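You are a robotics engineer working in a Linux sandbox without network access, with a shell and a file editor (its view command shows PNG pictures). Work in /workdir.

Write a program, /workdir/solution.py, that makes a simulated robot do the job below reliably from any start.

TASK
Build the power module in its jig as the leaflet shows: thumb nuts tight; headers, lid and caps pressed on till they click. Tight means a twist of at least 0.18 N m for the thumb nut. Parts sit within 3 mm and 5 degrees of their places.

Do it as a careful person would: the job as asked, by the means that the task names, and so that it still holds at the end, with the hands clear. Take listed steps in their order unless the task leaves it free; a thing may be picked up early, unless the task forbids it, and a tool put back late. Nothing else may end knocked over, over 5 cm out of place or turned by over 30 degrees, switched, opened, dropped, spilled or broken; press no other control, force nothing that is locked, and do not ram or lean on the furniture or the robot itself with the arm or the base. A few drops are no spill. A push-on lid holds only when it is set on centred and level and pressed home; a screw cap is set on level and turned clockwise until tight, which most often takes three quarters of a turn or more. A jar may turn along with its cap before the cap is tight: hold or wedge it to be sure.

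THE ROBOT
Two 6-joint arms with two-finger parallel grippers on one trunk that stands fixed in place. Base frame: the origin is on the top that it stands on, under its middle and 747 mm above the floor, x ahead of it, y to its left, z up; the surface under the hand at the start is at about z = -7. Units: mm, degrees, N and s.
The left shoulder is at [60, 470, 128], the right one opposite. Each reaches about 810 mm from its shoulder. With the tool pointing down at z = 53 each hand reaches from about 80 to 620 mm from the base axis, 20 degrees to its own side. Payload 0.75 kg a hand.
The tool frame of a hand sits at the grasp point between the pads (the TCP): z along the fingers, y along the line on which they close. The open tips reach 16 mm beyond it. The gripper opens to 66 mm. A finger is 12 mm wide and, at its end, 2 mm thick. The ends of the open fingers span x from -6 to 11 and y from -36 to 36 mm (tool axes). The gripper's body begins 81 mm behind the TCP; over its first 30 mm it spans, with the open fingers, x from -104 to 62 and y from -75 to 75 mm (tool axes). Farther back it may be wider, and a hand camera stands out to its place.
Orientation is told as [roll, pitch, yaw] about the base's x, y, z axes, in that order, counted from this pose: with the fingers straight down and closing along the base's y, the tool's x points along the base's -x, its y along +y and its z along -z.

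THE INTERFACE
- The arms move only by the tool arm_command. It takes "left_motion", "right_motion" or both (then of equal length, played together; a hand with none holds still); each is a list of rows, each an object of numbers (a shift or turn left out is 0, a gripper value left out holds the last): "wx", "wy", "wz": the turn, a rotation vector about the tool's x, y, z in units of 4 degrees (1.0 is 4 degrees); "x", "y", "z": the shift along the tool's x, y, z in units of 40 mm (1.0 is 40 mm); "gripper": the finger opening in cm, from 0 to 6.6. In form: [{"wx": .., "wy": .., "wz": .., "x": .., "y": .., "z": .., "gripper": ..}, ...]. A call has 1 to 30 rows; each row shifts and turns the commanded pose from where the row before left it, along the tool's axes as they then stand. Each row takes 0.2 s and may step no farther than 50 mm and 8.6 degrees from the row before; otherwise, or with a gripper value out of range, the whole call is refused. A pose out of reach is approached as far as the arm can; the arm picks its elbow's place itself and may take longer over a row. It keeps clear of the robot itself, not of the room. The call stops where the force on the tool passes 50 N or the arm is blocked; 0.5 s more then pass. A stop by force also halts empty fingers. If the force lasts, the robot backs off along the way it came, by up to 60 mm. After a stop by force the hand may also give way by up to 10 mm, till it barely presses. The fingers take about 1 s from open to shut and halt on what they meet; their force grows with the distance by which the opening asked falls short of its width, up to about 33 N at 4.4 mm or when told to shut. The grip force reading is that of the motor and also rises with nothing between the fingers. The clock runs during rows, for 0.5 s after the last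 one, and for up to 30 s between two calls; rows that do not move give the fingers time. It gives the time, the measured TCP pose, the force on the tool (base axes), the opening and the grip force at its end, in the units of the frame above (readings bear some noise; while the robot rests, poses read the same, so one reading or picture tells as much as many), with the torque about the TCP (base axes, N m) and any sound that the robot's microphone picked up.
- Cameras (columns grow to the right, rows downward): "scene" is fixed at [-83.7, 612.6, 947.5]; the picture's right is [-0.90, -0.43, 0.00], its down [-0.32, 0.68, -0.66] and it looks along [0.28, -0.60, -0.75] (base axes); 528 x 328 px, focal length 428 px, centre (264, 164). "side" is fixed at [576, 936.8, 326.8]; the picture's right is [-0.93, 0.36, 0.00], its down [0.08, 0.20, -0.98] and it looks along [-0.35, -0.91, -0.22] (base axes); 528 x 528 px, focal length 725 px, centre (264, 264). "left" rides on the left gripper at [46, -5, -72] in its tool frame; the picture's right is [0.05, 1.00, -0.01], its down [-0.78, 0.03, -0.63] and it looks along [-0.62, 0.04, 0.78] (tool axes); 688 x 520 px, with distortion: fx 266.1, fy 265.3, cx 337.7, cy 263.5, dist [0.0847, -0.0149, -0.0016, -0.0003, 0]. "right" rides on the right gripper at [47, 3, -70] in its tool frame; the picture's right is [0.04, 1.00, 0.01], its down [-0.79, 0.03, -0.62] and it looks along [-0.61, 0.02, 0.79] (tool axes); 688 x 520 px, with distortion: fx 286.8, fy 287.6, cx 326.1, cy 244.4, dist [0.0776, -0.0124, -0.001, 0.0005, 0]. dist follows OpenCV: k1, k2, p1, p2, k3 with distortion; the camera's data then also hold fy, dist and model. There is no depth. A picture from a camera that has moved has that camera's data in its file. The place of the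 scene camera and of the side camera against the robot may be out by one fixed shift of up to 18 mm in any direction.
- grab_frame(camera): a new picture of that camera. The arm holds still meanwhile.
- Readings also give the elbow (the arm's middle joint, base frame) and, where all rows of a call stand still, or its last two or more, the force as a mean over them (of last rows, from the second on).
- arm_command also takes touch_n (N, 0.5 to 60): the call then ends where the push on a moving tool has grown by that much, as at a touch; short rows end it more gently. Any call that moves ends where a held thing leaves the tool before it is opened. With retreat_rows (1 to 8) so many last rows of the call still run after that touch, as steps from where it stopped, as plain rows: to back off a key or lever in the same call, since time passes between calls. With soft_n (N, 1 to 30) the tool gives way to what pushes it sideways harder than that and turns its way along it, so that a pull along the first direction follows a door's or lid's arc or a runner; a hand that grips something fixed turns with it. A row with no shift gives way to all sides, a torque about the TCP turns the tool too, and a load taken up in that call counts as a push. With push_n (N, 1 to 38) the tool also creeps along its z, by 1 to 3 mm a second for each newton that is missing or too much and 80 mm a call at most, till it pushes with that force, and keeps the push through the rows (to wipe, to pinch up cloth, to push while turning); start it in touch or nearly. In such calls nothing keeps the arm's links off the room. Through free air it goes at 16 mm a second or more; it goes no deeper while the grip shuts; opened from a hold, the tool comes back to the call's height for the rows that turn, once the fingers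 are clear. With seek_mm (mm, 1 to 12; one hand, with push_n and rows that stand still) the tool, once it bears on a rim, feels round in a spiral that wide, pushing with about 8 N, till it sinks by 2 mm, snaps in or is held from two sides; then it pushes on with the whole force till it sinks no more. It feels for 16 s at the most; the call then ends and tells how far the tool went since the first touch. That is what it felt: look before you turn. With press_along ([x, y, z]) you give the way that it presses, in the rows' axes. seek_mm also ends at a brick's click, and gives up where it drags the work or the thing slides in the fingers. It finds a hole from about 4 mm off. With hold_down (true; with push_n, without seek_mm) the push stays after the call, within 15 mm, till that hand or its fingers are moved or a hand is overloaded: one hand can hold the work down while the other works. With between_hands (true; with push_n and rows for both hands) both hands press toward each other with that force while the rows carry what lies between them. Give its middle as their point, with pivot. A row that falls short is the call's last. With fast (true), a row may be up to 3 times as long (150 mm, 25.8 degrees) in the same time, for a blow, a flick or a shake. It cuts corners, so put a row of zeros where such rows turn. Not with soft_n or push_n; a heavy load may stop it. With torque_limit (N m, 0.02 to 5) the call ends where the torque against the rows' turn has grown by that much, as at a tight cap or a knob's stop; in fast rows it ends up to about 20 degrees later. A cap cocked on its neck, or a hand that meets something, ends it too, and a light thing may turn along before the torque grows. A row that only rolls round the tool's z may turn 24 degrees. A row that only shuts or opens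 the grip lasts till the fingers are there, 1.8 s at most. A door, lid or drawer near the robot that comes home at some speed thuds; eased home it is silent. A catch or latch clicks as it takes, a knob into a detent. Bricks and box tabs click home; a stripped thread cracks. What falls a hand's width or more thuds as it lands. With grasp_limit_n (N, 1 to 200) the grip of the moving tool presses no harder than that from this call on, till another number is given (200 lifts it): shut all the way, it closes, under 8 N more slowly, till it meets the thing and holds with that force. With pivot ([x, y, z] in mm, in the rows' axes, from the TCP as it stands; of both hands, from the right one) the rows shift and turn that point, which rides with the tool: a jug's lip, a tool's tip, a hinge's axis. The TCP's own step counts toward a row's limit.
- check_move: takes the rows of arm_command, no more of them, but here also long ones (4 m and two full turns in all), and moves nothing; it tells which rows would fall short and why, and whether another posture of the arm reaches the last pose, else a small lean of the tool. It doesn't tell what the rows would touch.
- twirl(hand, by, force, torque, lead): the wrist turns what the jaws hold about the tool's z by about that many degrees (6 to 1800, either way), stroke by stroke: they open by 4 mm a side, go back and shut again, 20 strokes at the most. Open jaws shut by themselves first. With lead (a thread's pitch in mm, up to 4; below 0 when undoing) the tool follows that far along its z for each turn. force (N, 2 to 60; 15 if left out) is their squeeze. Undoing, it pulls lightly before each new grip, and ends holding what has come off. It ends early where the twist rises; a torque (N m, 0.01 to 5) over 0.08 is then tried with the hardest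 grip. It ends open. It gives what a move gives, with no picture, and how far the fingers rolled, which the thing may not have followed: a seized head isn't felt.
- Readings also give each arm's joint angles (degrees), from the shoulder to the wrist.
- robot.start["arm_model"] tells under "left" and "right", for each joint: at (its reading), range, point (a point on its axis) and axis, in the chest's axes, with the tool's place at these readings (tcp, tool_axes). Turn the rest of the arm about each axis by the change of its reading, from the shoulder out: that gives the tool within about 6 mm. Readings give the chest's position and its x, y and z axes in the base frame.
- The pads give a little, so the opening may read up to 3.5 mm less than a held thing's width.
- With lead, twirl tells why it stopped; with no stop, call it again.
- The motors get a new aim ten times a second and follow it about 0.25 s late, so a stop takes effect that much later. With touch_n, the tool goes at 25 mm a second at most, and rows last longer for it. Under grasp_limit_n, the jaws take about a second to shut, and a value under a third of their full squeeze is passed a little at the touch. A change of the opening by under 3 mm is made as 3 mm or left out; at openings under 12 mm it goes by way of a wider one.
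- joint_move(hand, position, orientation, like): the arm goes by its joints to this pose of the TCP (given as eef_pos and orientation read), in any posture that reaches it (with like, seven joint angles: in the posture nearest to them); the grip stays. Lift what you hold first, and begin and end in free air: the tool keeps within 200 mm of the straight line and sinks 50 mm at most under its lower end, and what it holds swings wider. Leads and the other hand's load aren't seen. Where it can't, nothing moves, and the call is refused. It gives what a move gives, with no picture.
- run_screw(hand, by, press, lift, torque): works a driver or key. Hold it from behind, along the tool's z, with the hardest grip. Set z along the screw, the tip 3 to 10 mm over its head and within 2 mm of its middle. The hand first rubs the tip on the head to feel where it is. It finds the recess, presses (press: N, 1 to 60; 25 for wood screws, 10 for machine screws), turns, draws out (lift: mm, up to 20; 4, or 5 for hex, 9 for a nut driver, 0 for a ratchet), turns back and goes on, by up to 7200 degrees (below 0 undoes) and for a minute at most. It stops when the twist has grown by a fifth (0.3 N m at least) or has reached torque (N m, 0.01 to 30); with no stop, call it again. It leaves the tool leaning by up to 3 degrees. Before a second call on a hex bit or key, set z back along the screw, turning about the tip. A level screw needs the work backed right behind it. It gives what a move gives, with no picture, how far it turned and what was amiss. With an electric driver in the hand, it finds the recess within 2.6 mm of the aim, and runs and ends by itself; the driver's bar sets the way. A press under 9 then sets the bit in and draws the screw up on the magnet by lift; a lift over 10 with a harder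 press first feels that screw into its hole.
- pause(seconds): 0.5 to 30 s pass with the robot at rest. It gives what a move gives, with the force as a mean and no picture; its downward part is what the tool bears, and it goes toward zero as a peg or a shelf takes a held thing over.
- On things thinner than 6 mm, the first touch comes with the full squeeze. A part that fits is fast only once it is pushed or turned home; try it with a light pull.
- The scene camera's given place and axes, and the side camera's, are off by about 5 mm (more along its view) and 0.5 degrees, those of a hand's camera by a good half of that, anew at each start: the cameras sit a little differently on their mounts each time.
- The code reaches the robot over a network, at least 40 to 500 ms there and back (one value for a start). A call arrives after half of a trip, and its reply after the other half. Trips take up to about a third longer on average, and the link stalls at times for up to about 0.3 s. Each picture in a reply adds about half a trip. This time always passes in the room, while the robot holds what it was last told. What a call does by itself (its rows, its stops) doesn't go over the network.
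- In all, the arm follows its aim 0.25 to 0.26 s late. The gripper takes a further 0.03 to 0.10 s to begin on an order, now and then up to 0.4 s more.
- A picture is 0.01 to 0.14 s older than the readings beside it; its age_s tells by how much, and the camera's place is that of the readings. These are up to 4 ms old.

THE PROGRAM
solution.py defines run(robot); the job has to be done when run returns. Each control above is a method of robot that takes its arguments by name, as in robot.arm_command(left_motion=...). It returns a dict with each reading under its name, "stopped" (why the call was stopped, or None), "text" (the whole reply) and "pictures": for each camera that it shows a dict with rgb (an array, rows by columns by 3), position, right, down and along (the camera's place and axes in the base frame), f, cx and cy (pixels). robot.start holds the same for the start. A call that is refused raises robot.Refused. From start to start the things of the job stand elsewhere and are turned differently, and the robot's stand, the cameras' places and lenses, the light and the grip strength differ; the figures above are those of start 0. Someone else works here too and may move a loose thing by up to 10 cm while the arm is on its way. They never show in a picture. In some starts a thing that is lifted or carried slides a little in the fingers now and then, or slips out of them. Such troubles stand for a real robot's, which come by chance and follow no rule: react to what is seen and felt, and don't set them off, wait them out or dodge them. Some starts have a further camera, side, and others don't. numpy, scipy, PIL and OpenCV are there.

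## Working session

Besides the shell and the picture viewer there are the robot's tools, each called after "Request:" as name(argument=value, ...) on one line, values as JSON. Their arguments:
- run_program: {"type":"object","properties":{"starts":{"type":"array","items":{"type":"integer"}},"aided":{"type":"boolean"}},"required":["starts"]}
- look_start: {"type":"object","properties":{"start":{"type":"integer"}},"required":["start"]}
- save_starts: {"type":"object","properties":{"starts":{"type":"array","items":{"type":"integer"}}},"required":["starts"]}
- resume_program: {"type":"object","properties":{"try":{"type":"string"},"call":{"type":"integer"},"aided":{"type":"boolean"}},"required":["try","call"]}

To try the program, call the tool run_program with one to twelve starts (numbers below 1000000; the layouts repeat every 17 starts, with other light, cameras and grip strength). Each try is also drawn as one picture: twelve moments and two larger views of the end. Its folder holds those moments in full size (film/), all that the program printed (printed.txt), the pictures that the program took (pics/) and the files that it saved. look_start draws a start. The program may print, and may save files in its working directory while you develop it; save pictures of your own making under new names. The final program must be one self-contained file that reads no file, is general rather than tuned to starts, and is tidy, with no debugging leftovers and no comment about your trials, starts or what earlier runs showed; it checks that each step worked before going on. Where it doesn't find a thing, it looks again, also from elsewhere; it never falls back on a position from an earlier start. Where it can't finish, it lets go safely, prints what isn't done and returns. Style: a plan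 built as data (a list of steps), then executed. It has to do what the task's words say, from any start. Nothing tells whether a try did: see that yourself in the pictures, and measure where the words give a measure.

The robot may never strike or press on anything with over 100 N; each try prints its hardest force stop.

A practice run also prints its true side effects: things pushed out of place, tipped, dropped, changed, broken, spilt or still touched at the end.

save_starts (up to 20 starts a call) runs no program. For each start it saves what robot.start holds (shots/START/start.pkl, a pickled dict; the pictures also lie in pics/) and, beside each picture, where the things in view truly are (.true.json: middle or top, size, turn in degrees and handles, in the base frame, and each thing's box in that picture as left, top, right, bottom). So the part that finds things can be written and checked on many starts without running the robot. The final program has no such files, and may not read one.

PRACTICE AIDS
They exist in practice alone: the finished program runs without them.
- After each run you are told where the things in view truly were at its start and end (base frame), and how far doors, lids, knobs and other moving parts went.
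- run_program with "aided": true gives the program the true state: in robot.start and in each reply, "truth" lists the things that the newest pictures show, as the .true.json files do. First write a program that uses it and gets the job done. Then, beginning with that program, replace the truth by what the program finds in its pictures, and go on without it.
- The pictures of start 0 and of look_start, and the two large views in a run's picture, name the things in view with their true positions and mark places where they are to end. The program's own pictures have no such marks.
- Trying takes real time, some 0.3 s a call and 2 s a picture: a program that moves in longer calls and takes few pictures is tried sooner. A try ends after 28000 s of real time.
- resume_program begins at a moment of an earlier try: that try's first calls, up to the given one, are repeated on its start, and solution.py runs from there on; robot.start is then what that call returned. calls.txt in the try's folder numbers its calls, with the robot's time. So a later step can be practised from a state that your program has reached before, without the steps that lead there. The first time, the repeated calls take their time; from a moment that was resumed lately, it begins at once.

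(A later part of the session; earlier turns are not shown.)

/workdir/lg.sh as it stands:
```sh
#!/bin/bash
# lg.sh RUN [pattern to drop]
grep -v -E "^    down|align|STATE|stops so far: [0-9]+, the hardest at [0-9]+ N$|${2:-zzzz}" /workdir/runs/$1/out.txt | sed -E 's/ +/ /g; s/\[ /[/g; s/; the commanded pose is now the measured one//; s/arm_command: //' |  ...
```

```bash
cd /workdir; ./lg.sh $(ls runs | tail -1)
```

```text
== 14 press_home green header (34.5, -20.4, 12)
 press #690 [0.55 0.43 0.22] [2.4, 3.9, 13.7]
 press #691 [0.67 0.11 0.13] [1.9, 4.9, 16.9]
 press #692 [0.61 0.14 0.12] [0.4, 0.0, 19.8]
 #693 joint_move: heard: snap
 press #693 [0.21 -0.11 -0.69] [3.8, 7.0, 25.9]
 seat green header #700 0.89 128 [-0.25 -0.4 0.42 -0.09 0.08 0.51]
== 15 set_in lid (0, 6.3, 12)
 inspect lid #705 0.79 2 [0.04 0.36 0.51 -0.18 -0.03 0.04]
 grasp left 6.1 True leans [15, 15] [268.44 123.79 4.95] [273.44 -13.67 45.67]
 last look #707 0.84 [-0.11 0.05 0.44 0.24 0.18 -0.02]
 gripped #712 40.0 of 40.8 21.9 [-0.65 -0.23 0.91 0.07 -0.01 -0.59]
 #714 stopped in row 9 (left hand): the held thing left the tool
lid: the left arm stopped: stopped in row 9 (left hand): the held thing left the tool
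RES #714 set_in lid the left arm stopped: stopped in row 9 (left hand): the held thing left the tool; the commanded pose is now th
 spot white [340.27 89.38 7.93] lid 0.86
 inspect lid #729 0.86 2 [0.16 0.12 0.08 0.05 0.07 -0.07]
 grasp left 7.6 True leans [8, 8] [326.86 98.77 4.78] [273.44 -13.67 45.67]
 last look #732 0.83 [0.3 0.05 0.49 -0.01 0.34 0.01]
 gripped #737 40.0 of 40.8 22.7 [0.16 0.6 0.06 0.15 -0.03 -0.4 ]
 in hand #740 0.88 194 [-0.08 -0.11 -0.17] [-0.34 0.07 0.61]
 at #749 [-0.28 -0.37 26.33 -0.01 -0.18 -0.29] [2.4, -3.0, 3.2]
 at #750 [0.19 -0.03 20.83 -0. -0.18 -0.24] [0.9, -0.9, 2.7]
 at #751 [-0.33 -0.28 16.43 0.01 -0.18 -0.19] [0.7, -2.5, 3.2]
 at #752 [0.18 -0.16 11.83 0.01 -0.18 -0.15] [1.9, 0.6, 4.3]
 in hand #753 0.84 194 [0. 0.01 0. ] [0. -0. -0.]
 seat lid #761 0.87 341 [0.92 0.61 2.1 -0.06 -0.07 -0.26]
== 16 press_home lid (0, 6.3, 12)
 #768 joint_move: heard: snap
 press #768 [-0.89 -0.21 -0.66] [3.1, -5.8, 13.1]
 seat lid #775 0.86 355 [0.5 0.27 1.33 -0.79 -0.03 -0.19]
== 17 set_in cap (-34.5, 14.5, 28)
 inspect cap #779 0.87 2 [0.04 0.29 0.26 -0.02 0.22 -0.01]
 grasp right 4.2 True leans [0, 0] [364.17 -9.29 4.94] [272.32 21.21 53.54]
 inspect cap #784 0.81 2 [0.05 0.16 -0.03 0.12 0.09 0. ]
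 last look #786 0.78 [-0.03 -0.01 -0.22 -0.03 0.02 -0. ]
 gripped #791 16.3 of 18.6 24.5 [-1.23 0.72 3.11 0.1 -0.3 -0.1 ]
 in hand #795 0.77 42 [-0.89 -0.04 -0.4 ] [0.08 0.54 -0.01]
 at #802 [0.07 0.29 10.56 0. -0.06 -0.36] [0.1, 2.5, 3.6]
 at #803 [-0.19 0.28 5.76 0. -0.06 -0.35] [1.2, 2.4, 3.7]
 at #804 [-0.55 0.82 3.66 0.09 -0.01 -0.35] [1.6, 3.1, 6.5]
 in hand #805 0.72 42 [-0. 0. -0.] [0. -0. -0.]
 seat cap #813 0.81 155 [-0.04 1.05 4.02 -0.2 0.11 0. ]
== 18 press_home cap (-34.5, 14.5, 28)
 press #824 [0.64 0.52 -0.81] [3.4, 7.2, 11.1]
 press #825 [0.47 0.43 -0.94] [4.4, 11.7, 15.9]
 #826 joint_move: heard: snap
 press #826 [0.55 0.05 -1.84] [4.2, 9.7, 20.0]
 seat cap #833 0.83 154 [-0.1 1.16 2.47 -0.03 -0.12 -0. ]
== 19 set_in cap (0.0, 14.5, 28)
 inspect cap #837 0.82 2 [-0.06 0.11 -0.27 -0.27 0.17 -0.01]
 grasp right 4.7 True leans [7, 8] [425.39 -12.81 4.53] [281.23 -11.56 53.54]
 last look #839 0.68 [0.34 -0.06 0.36 -0.79 -0.39 0.01]
 gripped #846 16.3 of 18.6 24.6 [-1.2 0.95 2.46 -0.13 -0.41 -0.49]
 in hand #850 0.67 40 [0.4 0.03 -1.2 ] [0.03 2.08 0. ]
 at #857 [0.32 0.2 10.98 0.1 -0.18 0.4 ] [-0.2, 2.8, 2.5]
 at #858 [0.26 -0.63 5.48 0.01 -0.22 0.41] [0.1, 1.7, 2.8]
 at #859 [0.13 0.28 3.88 0.15 -0.26 0.5 ] [0.5, 2.2, 5.1]
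 in hand #860 0.75 40 [0. 0. 0.] [-0. -0. 0.]
 seat cap #868 0.82 154 [0.56 0.27 3.89 0.37 -0.24 0. ]
== 20 press_home cap (0.0, 14.5, 28)
 press #876 [0.56 -0.11 -0.42] [1.0, -2.3, 9.5]
 press #877 [0.67 0.11 -0.73] [3.0, 6.8, 17.7]
 press #878 [0.51 0.06 -0.74] [4.0, 7.8, 19.8]
 press #879 [0.28 -0.04 -0.84] [1.9, 3.3, 23.8]
 press #880 [0.18 -0.27 -0.83] [2.2, 2.1, 26.2]
 #881 joint_move: heard: snap
 press #881 [0.38 -0.48 -1.93] [4.6, 8.2, 33.5]
 seat cap #888 0.83 153 [0.45 -0.35 2.58 -0.07 0.05 0. ]
== 21 set_in cap (34.5, 14.5, 28)
 inspect cap #892 0.89 2 [-0.11 -0.43 -0.01 -0.47 0.19 0.01]
 grasp left 4.6 True leans [8, 8] [432.5 36.01 4.49] [290.13 -44.32 53.54]
 inspect cap #897 0.9 2 [-0.16 -0.45 0.44 -0.05 -0.14 -0.02]
 last look #899 0.87 [0.08 0.03 0.05 0.27 0.12 0. ]
 gripped #904 16.6 of 18.6 23.6 [-0.9 1.78 2.32 -0.18 -0.42 -0.2 ]
 in hand #907 0.68 42 [-0.19 0.02 -0.36] [0.05 1.08 0.01]
 at #910 [0.45 -0.16 10.31 -0.33 0.14 -0.03] [1.9, -2.1, 4.1]
 at #911 [0.26 0.58 5.41 -0.33 0.14 0.01] [0.6, -2.9, 3.7]
 at #912 [0.39 0.91 3.92 -0.11 0.13 0.06] [3.4, -6.0, 6.1]
 in hand #913 0.72 42 [-0. 0. -0.] [0. -0. 0.]
 seat cap #921 0.88 154 [-0.14 1.13 3.74 0.33 0.03 -0. ]
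== 22 press_home cap (34.5, 14.5, 28)
 press #933 [0.45 0.67 -0.42] [3.6, 6.7, 13.6]
 press #934 [0.33 0.53 -0.53] [1.0, 2.6, 14.8]
 #935 joint_move: heard: snap
 press #935 [-0.05 0.06 -1.74] [0.9, 2.4, 18.6]
 seat cap #942 0.86 154 [0.19 1.05 2.63 0.05 0.05 0. ]
RES done #943 1492.9 cpu 7
```

```bash
cd /workdir && wc -l src/* dev/* && cat build.py
```

```text
   211 src/10_geometry.py
    25 src/20_hand.py
   213 src/30_vision.py
   243 src/40_arm.py
    88 src/50_models.py
   132 src/60_world.py
   122 src/70_calibration.py
   110 src/75_finding.py
   102 src/78_survey.py
   152 src/80_grasping.py
   123 src/82_looking.py
   141 src/85_handling.py
   151 src/90_steps.py
    26 dev/log.py
    26 dev/main.py
    41 dev/state.py
    53 dev/survey.py
    43 dev/t1.py
    22 dev/t2.py
    35 dev/t3.py
  2059 total
import glob,sys,re
code='\n\n'.join(open(f).read().rstrip()+'\n' for f in sorted(glob.glob('/workdir/src/*.py')))
open('/workdir/sol.py','w').write(code)
if not sys.argv[1:]: code=''.join(l for l in code.splitlines(True) if not l.rstrip().endswith('#D'))
for d in sys.argv[1:]: code+='\n\n'+(d if '=' in d else open(f'/workdir/dev/{d}.py').read())
if sys.argv[1:]: code='import os\nos.environ["OMP_NUM_THREADS"]=os.environ["OPENBLAS_NUM_THREADS"]="1"\n'+code
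open('/workdir/solution.py','w').write(code);compile(code,'solution.py','exec');print(len(code.split('\n')),'lines')
```

```bash
cd /workdir && cat src/10_geometry.py src/20_hand.py src/30_vision.py
```

```text
"""Builds the power module in its jig, as the leaflet shows.

The hand cameras first calibrate both arms against the jig. Every part is then found by its
colour, measured by fitting the edges of its model, carried to its seat and checked there.
Lengths are in mm, forces in N; a "place" is a 4 x 4 pose in the base frame.
"""
import contextlib
import itertools
import re
from collections import namedtuple
from dataclasses import dataclass

import cv2
import numpy as np

DEG = np.pi / 180
X, Y, Z = np.eye(3)


# ---------------------------------------------------------------- geometry

def unit(v):
    return v / (np.linalg.norm(v, axis=-1, keepdims=True) + 1e-12)


def shift(offset):
    """The pose (or stack of poses) that only shifts."""
    offset = np.asarray(offset, float)
    pose = np.tile(np.eye(4), offset.shape[:-1] + (1, 1))
    pose[..., :3, 3] = offset
    return pose


def spin(axis, angle):
    """The pose (or stack of poses) that only turns about axis 'x', 'y' or 'z'."""
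    i, j = {'x': (1, 2), 'y': (2, 0), 'z': (0, 1)}[axis]
    pose = np.tile(np.eye(4), np.shape(angle) + (1, 1))
    pose[..., i, i] = pose[..., j, j] = np.cos(angle)
    pose[..., j, i], pose[..., i, j] = np.sin(angle), -np.sin(angle)
    return pose


def inv(pose):
    result = pose.copy()
    result[..., :3, :3] = np.swapaxes(pose[..., :3, :3], -1, -2)
    result[..., :3, 3:] = -result[..., :3, :3] @ pose[..., :3, 3:]
    return result


def apply(pose, points):
    """Points moved by one pose, or a list of points moved by each of a stack of poses."""
    moved = np.asarray(points, float) @ np.swapaxes(pose[..., :3, :3], -1, -2)
    return moved + (pose[:3, 3] if pose.ndim == 2 else pose[..., None, :3, 3])


def twist(vector):
    """The pose for a shift and a rotation vector."""
    pose = shift(vector[:3])
    pose[:3, :3] = cv2.Rodrigues(np.asarray(vector[3:6], float))[0]
    return pose


def untwist(pose):
    turn = pose[:3, :3]
    sine = (turn - turn.T)[[2, 0, 1], [1, 2, 0]] / 2
    angle = np.arctan2(np.linalg.norm(sine), (np.trace(turn) - 1) / 2)
    return np.r_[pose[:3, 3], unit(sine) * angle if angle < 3 else cv2.Rodrigues(turn)[0].ravel()]


def adjoint(pose):
    """Carries a small twist from a pose's own axes to those of its parent."""
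    turn = pose[:3, :3]
    return np.block([[turn, np.cross(pose[:3, 3], turn.T).T], [np.zeros((3, 3)), turn]])


def angle_between(a, b):
    return np.arccos(np.clip((unit(a) * unit(b)).sum(-1), -1, 1))


def turn_onto(a, b):
    """The shortest turn that takes direction a to direction b."""
    return twist(np.r_[0, 0, 0, unit(np.cross(a, b)) * angle_between(a, b)])


def grid(*axes):
    """Every combination of the given values, one flat array for each axis."""
    return [a.ravel() for a in np.meshgrid(*[np.asarray(a, float) for a in axes], indexing='ij')]


def around(count):
    return np.arange(count) * 2 * np.pi / count


DOWN = spin('y', np.pi)


# ---------------------------------------------------------------- shapes

Disc = namedtuple('Disc', 'diameter x y', defaults=(0, 0))
Solid = namedtuple('Solid', 'outline foot top edges', defaults=('top foot side',))
Mark = namedtuple('Mark', 'outline height facing', defaults=(1,))


def box(length, width, x=0, y=0):
    return np.array([[-1, -1], [1, -1], [1, 1], [-1, 1]]) * [length / 2, width / 2] + [x, y]


def at_height(points, z):
    return np.c_[points, np.full(len(points), float(z))]


def trace(outline, step):
    """Points along a disc or an anticlockwise polygon, with their outward normals."""
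    if isinstance(outline, Disc):
        angles = around(max(10, int(np.pi * outline.diameter / min(step, 2.5))))
        normals = np.c_[np.cos(angles), np.sin(angles)]
        return outline[1:] + outline.diameter / 2 * normals, normals
    points, normals = [], []
    for a, b in zip(outline, np.roll(outline, -1, 0)):
        count = max(3, int(np.linalg.norm(b - a) / step))
        points.append(a + np.outer((np.arange(count) + .75) / (count + .5), b - a))
        normals.append(np.tile(unit(b - a)[::-1] * [1, -1], (count, 1)))
    return np.vstack(points), np.vstack(normals)


class Hull:
    """A union of convex bodies, each given by its planes (outward normal, distance)."""

    def __init__(self, bodies):
        self.planes = np.vstack(bodies)
        self.first = np.cumsum([0] + [len(body) for body in bodies[:-1]])

    def distance(self, points):
        beyond = points @ self.planes[:, :3].T - self.planes[:, 3]
        return np.maximum.reduceat(beyond, self.first, 1).min(1)

    def hides(self, points, eye, grow=-.15):
        """Whether the hull lies between each point and the eye."""
        beyond = points @ self.planes[:, :3].T - self.planes[:, 3] - grow
        slope = (eye - points) @ self.planes[:, :3].T
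        slope[abs(slope) < 1e-9] = 1e-9
        enter = np.maximum.reduceat(np.where(slope < 0, -beyond / slope, 0), self.first, 1)
        leave = np.minimum.reduceat(np.where(slope > 0, -beyond / slope, 1), self.first, 1)
        return (np.maximum(enter, 0) < np.minimum(leave, 1)).any(1)


class Shape(Hull):
    """A model made of upright prisms and flat marks, with the edges that a camera sees."""

    def __init__(self, solids, marks=(), step=3, scale=1.):
        bodies, skin, edges, rounds = [], [], [np.zeros((0, 12))], [np.zeros((0, 5))]
        for outline, foot, top, shown in solids:
            points, normals = trace(outline, step)
            out = at_height(normals, 0)
            for name, z, facing in (('top', top, Z), ('foot', foot, -Z)):
                skin.append(at_height(points[::4], z))
                if name in shown:
                    edges.append(np.c_[at_height(points, z), np.cross(Z, out), out, 0 * out + facing])
                if 'outline' in shown:
                    edges.append(np.c_[at_height(points, z), np.cross(Z, out), np.tile(-facing[2] * out + .08 * Z, 2)])
            count = int((top - foot) / step) if 'side' in shown else 0
            heights = foot + (top - foot) * (np.arange(count) + .75) / (count + .5)
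            if isinstance(outline, Disc):
                rounds += [[[outline.x, outline.y, outline.diameter / 2, z, way]] for z in heights for way in (-1, 1)]
                walls = np.c_[np.cos(around(12)), np.sin(around(12))]
                reach = walls @ outline[1:] + .485 * outline.diameter
            else:
                walls = unit(np.roll(outline, -1, 0) - outline)[:, ::-1] * [1, -1]
                reach = (walls * outline).sum(1)
                out = at_height(walls, 0)
                edges += [np.c_[at_height(outline, z), 0 * out + Z, out, np.roll(out, 1, 0)] for z in heights]
            bodies.append(np.vstack([np.c_[at_height(walls, 0), reach], [0, 0, 1, top], [0, 0, -1, -foot]]))
        for outline, z, facing in marks:
            points, normals = trace(outline, step)
            out = at_height(normals, 0)
            edges.append(np.c_[at_height(points, z), np.cross(Z, out), 0 * out + facing * Z, 0 * out + facing * Z])
        super().__init__(bodies)
        self.edges, self.rounds, self.skin = np.vstack(edges), np.vstack(rounds), np.vstack(skin) * scale
        self.planes[:, 3] *= scale
        self.edges[:, :3] *= scale
        self.rounds[:, :4] *= scale
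        self.low, self.high = self.skin.min(0), self.skin.max(0)
        self.middle = (self.low + self.high) / 2

    def seen_from(self, eye):
        """The edge points that an eye sees, and the way that the edge runs at each."""
        points, along, face, other_face = np.split(self.edges, 4, 1)
        sight = unit(eye - points)
        facing = np.maximum((sight * face).sum(1), (sight * other_face).sum(1)) > .08
        x, y, radius, z, way = self.rounds.T
        bearing = np.arctan2(eye[1] - y, eye[0] - x)
        bearing += way * np.arccos(radius / np.maximum(radius, np.hypot(eye[0] - x, eye[1] - y)))
        limbs = np.c_[x + radius * np.cos(bearing), y + radius * np.sin(bearing), z]
        points, along = np.vstack([points[facing], limbs]), np.vstack([along[facing], 0 * limbs + Z])
        seen = (abs((unit(eye - points) * along).sum(1)) < .97) & ~self.hides(points, eye)
        return points[seen], along[seen]


@dataclass(eq=False)
class Thing:
    name: str
    shape: Hull
    place: np.ndarray

    @property
    def middle(self):
        return apply(self.place, self.shape.middle)

    def hides(self, points, eye, grow):
        local = inv(self.place)
        return self.shape.hides(apply(local, points), apply(local, eye), grow)
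# ---------------------------------------------------------------- the hand's shape

# Sections of a finger in tool axes: z, least and greatest x, inner and outer y beyond half the opening.
FINGER = np.array([[15.7, -1.2, 8.5, .2, 1.9], [0, -7.5, 11.8, 1.4, 8.7], [-20, -15.5, 16.2, 3, 17.7],
                   [-40, -23.2, 22.5, 4.5, 25.5], [-50, -25, 28, 5.8, 26.7], [-72, -21, 21, 7, 30]])
TIP = np.array([3.6, 0, 15.7])


def finger_corners(depths, opening, grow=0.):
    """Corners of both fingers' sections at the given tool z: [finger, section, corner, xyz]."""
    z, x0, x1, y0, y1 = [np.interp(depths, FINGER[::-1, 0], column[::-1]) for column in FINGER.T]
    corners = np.stack([np.c_[x, y + opening / 2, z + grow]
                        for x in (x0 - grow, x1 + grow) for y in (y0 - grow, y1 + grow)], 1)
    return np.stack([corners, corners * [1, -1, 1]])


def hand_balls(opening):
    """Balls (x, y, z, radius) in tool axes that cover the fingers, the hand and the wrist."""
    corners = finger_corners([15.7, 12, 8, 4, 0, -6, -13, -21, -30, -40, -50, -62], opening)
    fingers = np.concatenate([corners, (corners[:, :, :2] + corners[:, :, 2:]) / 2], 2).reshape(-1, 3)
    rail = [(x, y, -85, 19) for x in (-11, 11) for y in range(-64, 65, 16)]
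    camera = [(52, y, -80, 14) for y in (-5, 5)]
    bracket = [(x, y, z, 19) for x, z in ((-97, -111), (-78, -121), (-55, -124), (-30, -105)) for y in (-11, 11)]
    wrist = [(0, 0, z, 42) for z in (-130, -165, -200)]
    return np.vstack([np.c_[fingers, np.clip(-fingers[:, 2] / 15, 0, 4)], rail, camera, bracket, wrist])
# ---------------------------------------------------------------- pictures and model fitting

class Picture:
    """A hand camera's picture, with the arm's state when it was taken."""

    def __init__(self, raw, arm):
        self.rgb = cv2.GaussianBlur(np.ascontiguousarray(raw['rgb'], np.uint8), (0, 0), .6)
        self.lens = np.array([[raw['f'], 0, raw['cx']], [0, raw.get('fy', raw['f']), raw['cy']], [0, 0, 1]])
        self.distortion = np.array(raw.get('dist', np.zeros(5)), float)
        self.arm, self.opening = arm, arm.opening
        self.joints = (arm.joints + arm.joints_read_at(camera_pose(raw) @ inv(arm.mount))) / 2
        self.blind = self.finger_mask(.7 if arm.calibrated else 7)
        self.masks = {}

    @property
    def camera(self):
        return self.arm.tool_at(self.joints) @ self.arm.eye

    def project(self, points):
        """Pixels of points that are given in the camera's axes."""
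        k1, k2, p1, p2 = self.distortion[:4]
        x, y = np.moveaxis(points[..., :2] / np.maximum(points[..., 2:], 1e-3), -1, 0)
        r = np.minimum(x * x + y * y, 4)
        bulge = 1 + k1 * r + k2 * r * r
        bent = np.stack([x * bulge + 2 * p1 * x * y + p2 * (r + 2 * x * x),
                         y * bulge + 2 * p2 * x * y + p1 * (r + 2 * y * y)], -1)
        return bent * self.lens.diagonal()[:2] + self.lens[:2, 2]

    def on_level(self, pixels, z):
        """Where the rays through these pixels come down to height z; nan where they don't."""
        pixels = np.asarray(pixels, float).reshape(-1, 1, 2)
        flat = cv2.undistortPointsIter(pixels, self.lens, self.distortion, None, None, (3, 20, 1e-6))
        camera = self.camera
        rays = unit(at_height(flat[:, 0], 1)) @ camera[:3, :3].T
        return camera[:3, 3] + rays * (z - camera[2, 3]) / np.where(rays[:, 2:] < -.1, rays[:, 2:], np.nan)

    def finger_mask(self, grow):
        mask = np.pad(np.zeros(np.subtract(self.rgb.shape[:2], 6), np.uint8), 3, constant_values=1)
        corners = finger_corners([15.7, 8, 0, -10, -20, -30, -40, -50, -72], self.opening, grow)
        for finger in self.project(apply(inv(self.arm.eye), corners)):
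            for pair in zip(finger, finger[1:]):
                cv2.fillConvexPoly(mask, cv2.convexHull(np.rint(np.vstack(pair)).astype(np.int32)), 1)
        return mask

    def is_blind(self, pixels):
        rows, columns = self.blind.shape
        column, row = np.moveaxis(np.rint(np.clip(pixels, 0, [columns - 1, rows - 1])).astype(int), -1, 0)
        return self.blind[row, column] > 0

    def colours_at(self, points):
        """The colours at a sheet of points in the base frame; nan where they are out of sight."""
        pixels = self.project(apply(inv(self.camera), points))
        colours = cv2.remap(self.rgb, pixels.astype(np.float32), None, cv2.INTER_LINEAR).astype(np.float32)
        colours[self.is_blind(pixels)] = np.nan
        return colours

    def mask(self, colour):
        """The pixels that are 'warm', 'green', or more 'blue' or 'white' than their surroundings."""
        if colour not in self.masks:
            red, green, blue = cv2.split(self.rgb / np.float32(self.arm.grey))
            if colour == 'warm':
                mask = (red > 1.45 * np.minimum(blue, green) + .05) & (red > .8 * green) & (red > blue)
            elif colour == 'green':
                mask = green > 1.35 * np.maximum(red, blue) + .05
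            elif colour == 'blue':
                mask = (blue - red > 1.2 * local_median(blue - red) + .05) & (blue > 1.7 * red + .1) & (blue > 1.25 * green)
            else:
                brightest = np.maximum(np.maximum(red, blue), green)
                level = np.minimum(red, blue)
                mask = (level > np.clip(1.3 * local_median(level), .85, 1.4)) & (level > .7 * brightest)
            self.masks[colour] = np.packbits(mask & (self.blind == 0), 1)
        return np.unpackbits(self.masks[colour], 1, self.blind.shape[1])

    def edge_field(self, pixels, margin, blur):
        """Round these pixels, the direction of the edge as a doubled angle; near zero where it is plain."""
        (left, top), (right, bottom) = np.maximum([pixels.min(0) - margin, pixels.max(0) + margin], 0).astype(int)
        window = np.s_[top:bottom, left:right]
        gx, gy = [cv2.Sobel(self.rgb[window], cv2.CV_32F, a, 1 - a, scale=1 / 8) for a in (1, 0)]
        a, b = [cv2.transform(product, np.ones((1, 3), np.float32)) for product in (gx * gx - gy * gy, 2 * gx * gy)]
        strength = (self.blind[window] == 0) / (cv2.magnitude(a, b) + 60)
        directions = np.zeros(self.blind.shape + (2,), np.float32)
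        directions[window] = cv2.GaussianBlur(np.dstack([a * strength, b * strength]), (0, 0), blur)
        return directions

    def nearest_edges(self, pixels, normals, radius):
        """How far along each normal the likeliest edge lies, and how distinct it is (0 to 1)."""
        steps = np.arange(-radius - 1, radius + 1.01, .5)
        lines = pixels[:, None] + steps[:, None] * normals[:, None]
        aside = normals[:, None, ::-1] * [1, -1]
        profile = sum(cv2.remap(self.rgb, np.float32(lines + k * aside), None, cv2.INTER_CUBIC) / 3
                      for k in (-1, 0, 1))
        slope = np.linalg.norm(profile[:, 3:] - profile[:, :-3], axis=2) / 1.5
        before, peak, after, steps = slope[:, :-2], slope[:, 1:-1], slope[:, 2:], steps[2:-3] + .25
        usable = (peak >= before) & (peak > after) & (peak > 2.5) & ~self.is_blind(lines[:, 2:-3])
        merit = usable * np.sqrt(peak) * np.exp(-.5 * (steps / (.6 * radius)) ** 2)
        best = np.arange(len(pixels)), merit.argmax(1)
        before, peak, after = before[best], peak[best], after[best]
        between = np.clip(.25 * (before - after) / np.minimum(before - 2 * peak + after, -1e-6), -.5, .5)
        return steps[best[1]] + between, usable[best] * peak ** 2 / (peak ** 2 + 40)


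View = namedtuple('View', 'picture camera slack', defaults=(.01,))
Fit = namedtuple('Fit', 'place score count information')


def local_median(level):
    coarse = cv2.medianBlur(np.uint8(np.clip(level[::4, ::4] * 100, 0, 255)), 25)
    return cv2.resize(coarse, level.shape[::-1]) / np.float32(100)


def hue_of(rgb):
    """Degrees from -60 (magenta) over 0 (red) and 120 (green) to 300."""
    return (cv2.cvtColor(np.float32(rgb).reshape(1, 1, 3), cv2.COLOR_RGB2HSV)[0, 0, 0] + 60) % 360 - 60


def sheet(place, length, width, step):
    """A sheet of points round a place's origin, in rows as seen from its upper side."""
    x, y = np.meshgrid(np.arange(-length / 2, length / 2, step), np.arange(width / 2, -width / 2, -step))
    return apply(place, np.dstack([x, y, 0 * x]))


def camera_pose(raw):
    left, _, right = np.linalg.svd(np.array([raw['right'], raw['down'], raw['along']]).T)
    pose = shift(raw['position'])
    pose[:3, :3] = left @ right
    return pose


def visible_edges(view, shape, place, others=()):
    """The model's edge points that a view shows, with their pixels and their normals in the picture."""
    eye, to_camera = view.camera[:3, 3], inv(view.camera)
    points, along = shape.seen_from(apply(inv(place), eye))
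    points, along = apply(place, points), along @ place[:3, :3].T
    pixels = view.picture.project(apply(to_camera, points))
    runs = unit(view.picture.project(apply(to_camera, points + .1 * along)) - pixels)
    seen = ~view.picture.is_blind(pixels) & (apply(to_camera, points)[:, 2] > 10)
    for other in others:
        if seen.any():
            seen[seen] = ~other.hides(points[seen] + 1.5 * unit(eye - points[seen]), eye, .3)
    return points[seen], pixels[seen], runs[seen, ::-1] * [1, -1]


def best_slide(edge_field, pixels, normals, reach):
    """The shift in the picture that lays the model's edges best on the edges there, and how well."""
    steps = np.arange(-reach, reach + 1, max(1, reach // 8))
    slides = np.c_[tuple(grid(steps, steps))].astype(int)
    rows, columns = edge_field.shape[:2]
    at = np.clip(np.rint(pixels).astype(int) + slides[:, None], 0, [columns - 1, rows - 1])
    doubled = np.c_[normals[:, 0] ** 2 - normals[:, 1] ** 2, 2 * normals.prod(1)]
    agreement = edge_field.reshape(-1, 2).take(at @ [1, columns], 0).reshape(len(slides), -1) @ doubled.ravel()
    return slides[agreement.argmax()], agreement.max() / (len(pixels) + 10)


def fit(shape, start, views, spread, radii=(4, 3, 2, 2), others=(), slide=0):
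    """Moves a model from its start place until its edges lie on those in the views.

    spread tells how far the start may be out: mm along, and degrees about, the frame's axes.
    Each view may besides be out by its own slack. With slide, each picture is first searched
    that many pixels around.
    """
    centre = apply(start, shape.middle)
    prior = np.diag((np.array(spread) * [1, 1, 1, DEG, DEG, DEG]) ** -2.)
    place, total, slacks = start, np.zeros(6), np.zeros((len(views), 3))
    for radius in radii:
        matches = {}
        for index, view in enumerate(views):
            points, pixels, normals = visible_edges(view, shape, shift(slacks[index]) @ place, others)
            if len(points) < 10:
                continue
            jump = np.zeros(2)
            if slide:
                jump = best_slide(view.picture.edge_field(pixels, slide + 6, max(1, slide / 12)), pixels, normals, slide)[0]
            offset, weight = view.picture.nearest_edges(pixels + jump, normals, radius)
            nudged = view.picture.project(apply(inv(view.camera), points + .01 * np.eye(3)[:, None]))
            slope = 100 * ((nudged - pixels) * normals).sum(2).T
            slope = np.c_[slope, np.cross(points - centre - total[:3], slope)]
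            matches[index] = [slope, offset + normals @ jump + slope[:, :3] @ slacks[index], weight, offset]
        if not matches:
            return Fit(start, 0., 0, prior * 0)
        for _ in range(4):
            information, pull, coupled = prior * 0, -prior @ total, {}
            for index, (slope, offset, weight, error) in matches.items():
                weighted = slope.T * (4 * weight / (1 + (error / (.3 * radius)) ** 2) ** 2)
                block, drive = weighted @ slope, weighted @ offset
                give = np.linalg.inv(block[:3, :3] + np.eye(3) / views[index].slack ** 2)
                information = information + block - block[:, :3] @ give @ block[:3]
                pull += drive - block[:, :3] @ give @ drive[:3]
                coupled[index] = give, block, drive
            step = np.linalg.solve(information + prior, pull)
            for index, (give, block, drive) in coupled.items():
                slacks[index] = give @ (drive[:3] - block[:3] @ step)
                slope, offset = matches[index][:2]
                matches[index][3] = offset - slope @ step - slope[:, :3] @ slacks[index]
        pivot = shift(centre + total[:3])
        place, total, slide = pivot @ twist(step) @ inv(pivot) @ place, total + step, 0
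    weight, error = [np.concatenate([match[k] for match in matches.values()]) for k in (2, 3)]
    return Fit(place, (weight / (1 + (error / .8) ** 4)).mean(), len(weight), information)


def sweep(shape, guesses, view, edge_field, reach, keep=3):
    """The few guesses that fit a view best, each shifted on its level to where it does."""
    ranked = []
    for place in guesses:
        points, pixels, normals = visible_edges(view, shape, place)
        if len(points) > 15:
            thin = slice(None, None, 1 + len(points) // 120)
            jump, agreement = best_slide(edge_field, pixels[thin], normals[thin], reach)
            ranked.append((agreement, place, points.mean(0), jump))
    best = []
    for _, place, middle, jump in sorted(ranked, key=lambda entry: -entry[0])[:keep]:
        pixel = view.picture.project(apply(inv(view.camera), middle))
        best.append(shift(np.nan_to_num(view.picture.on_level(pixel + jump, middle[2])[0] - middle)) @ place)
    return best
```

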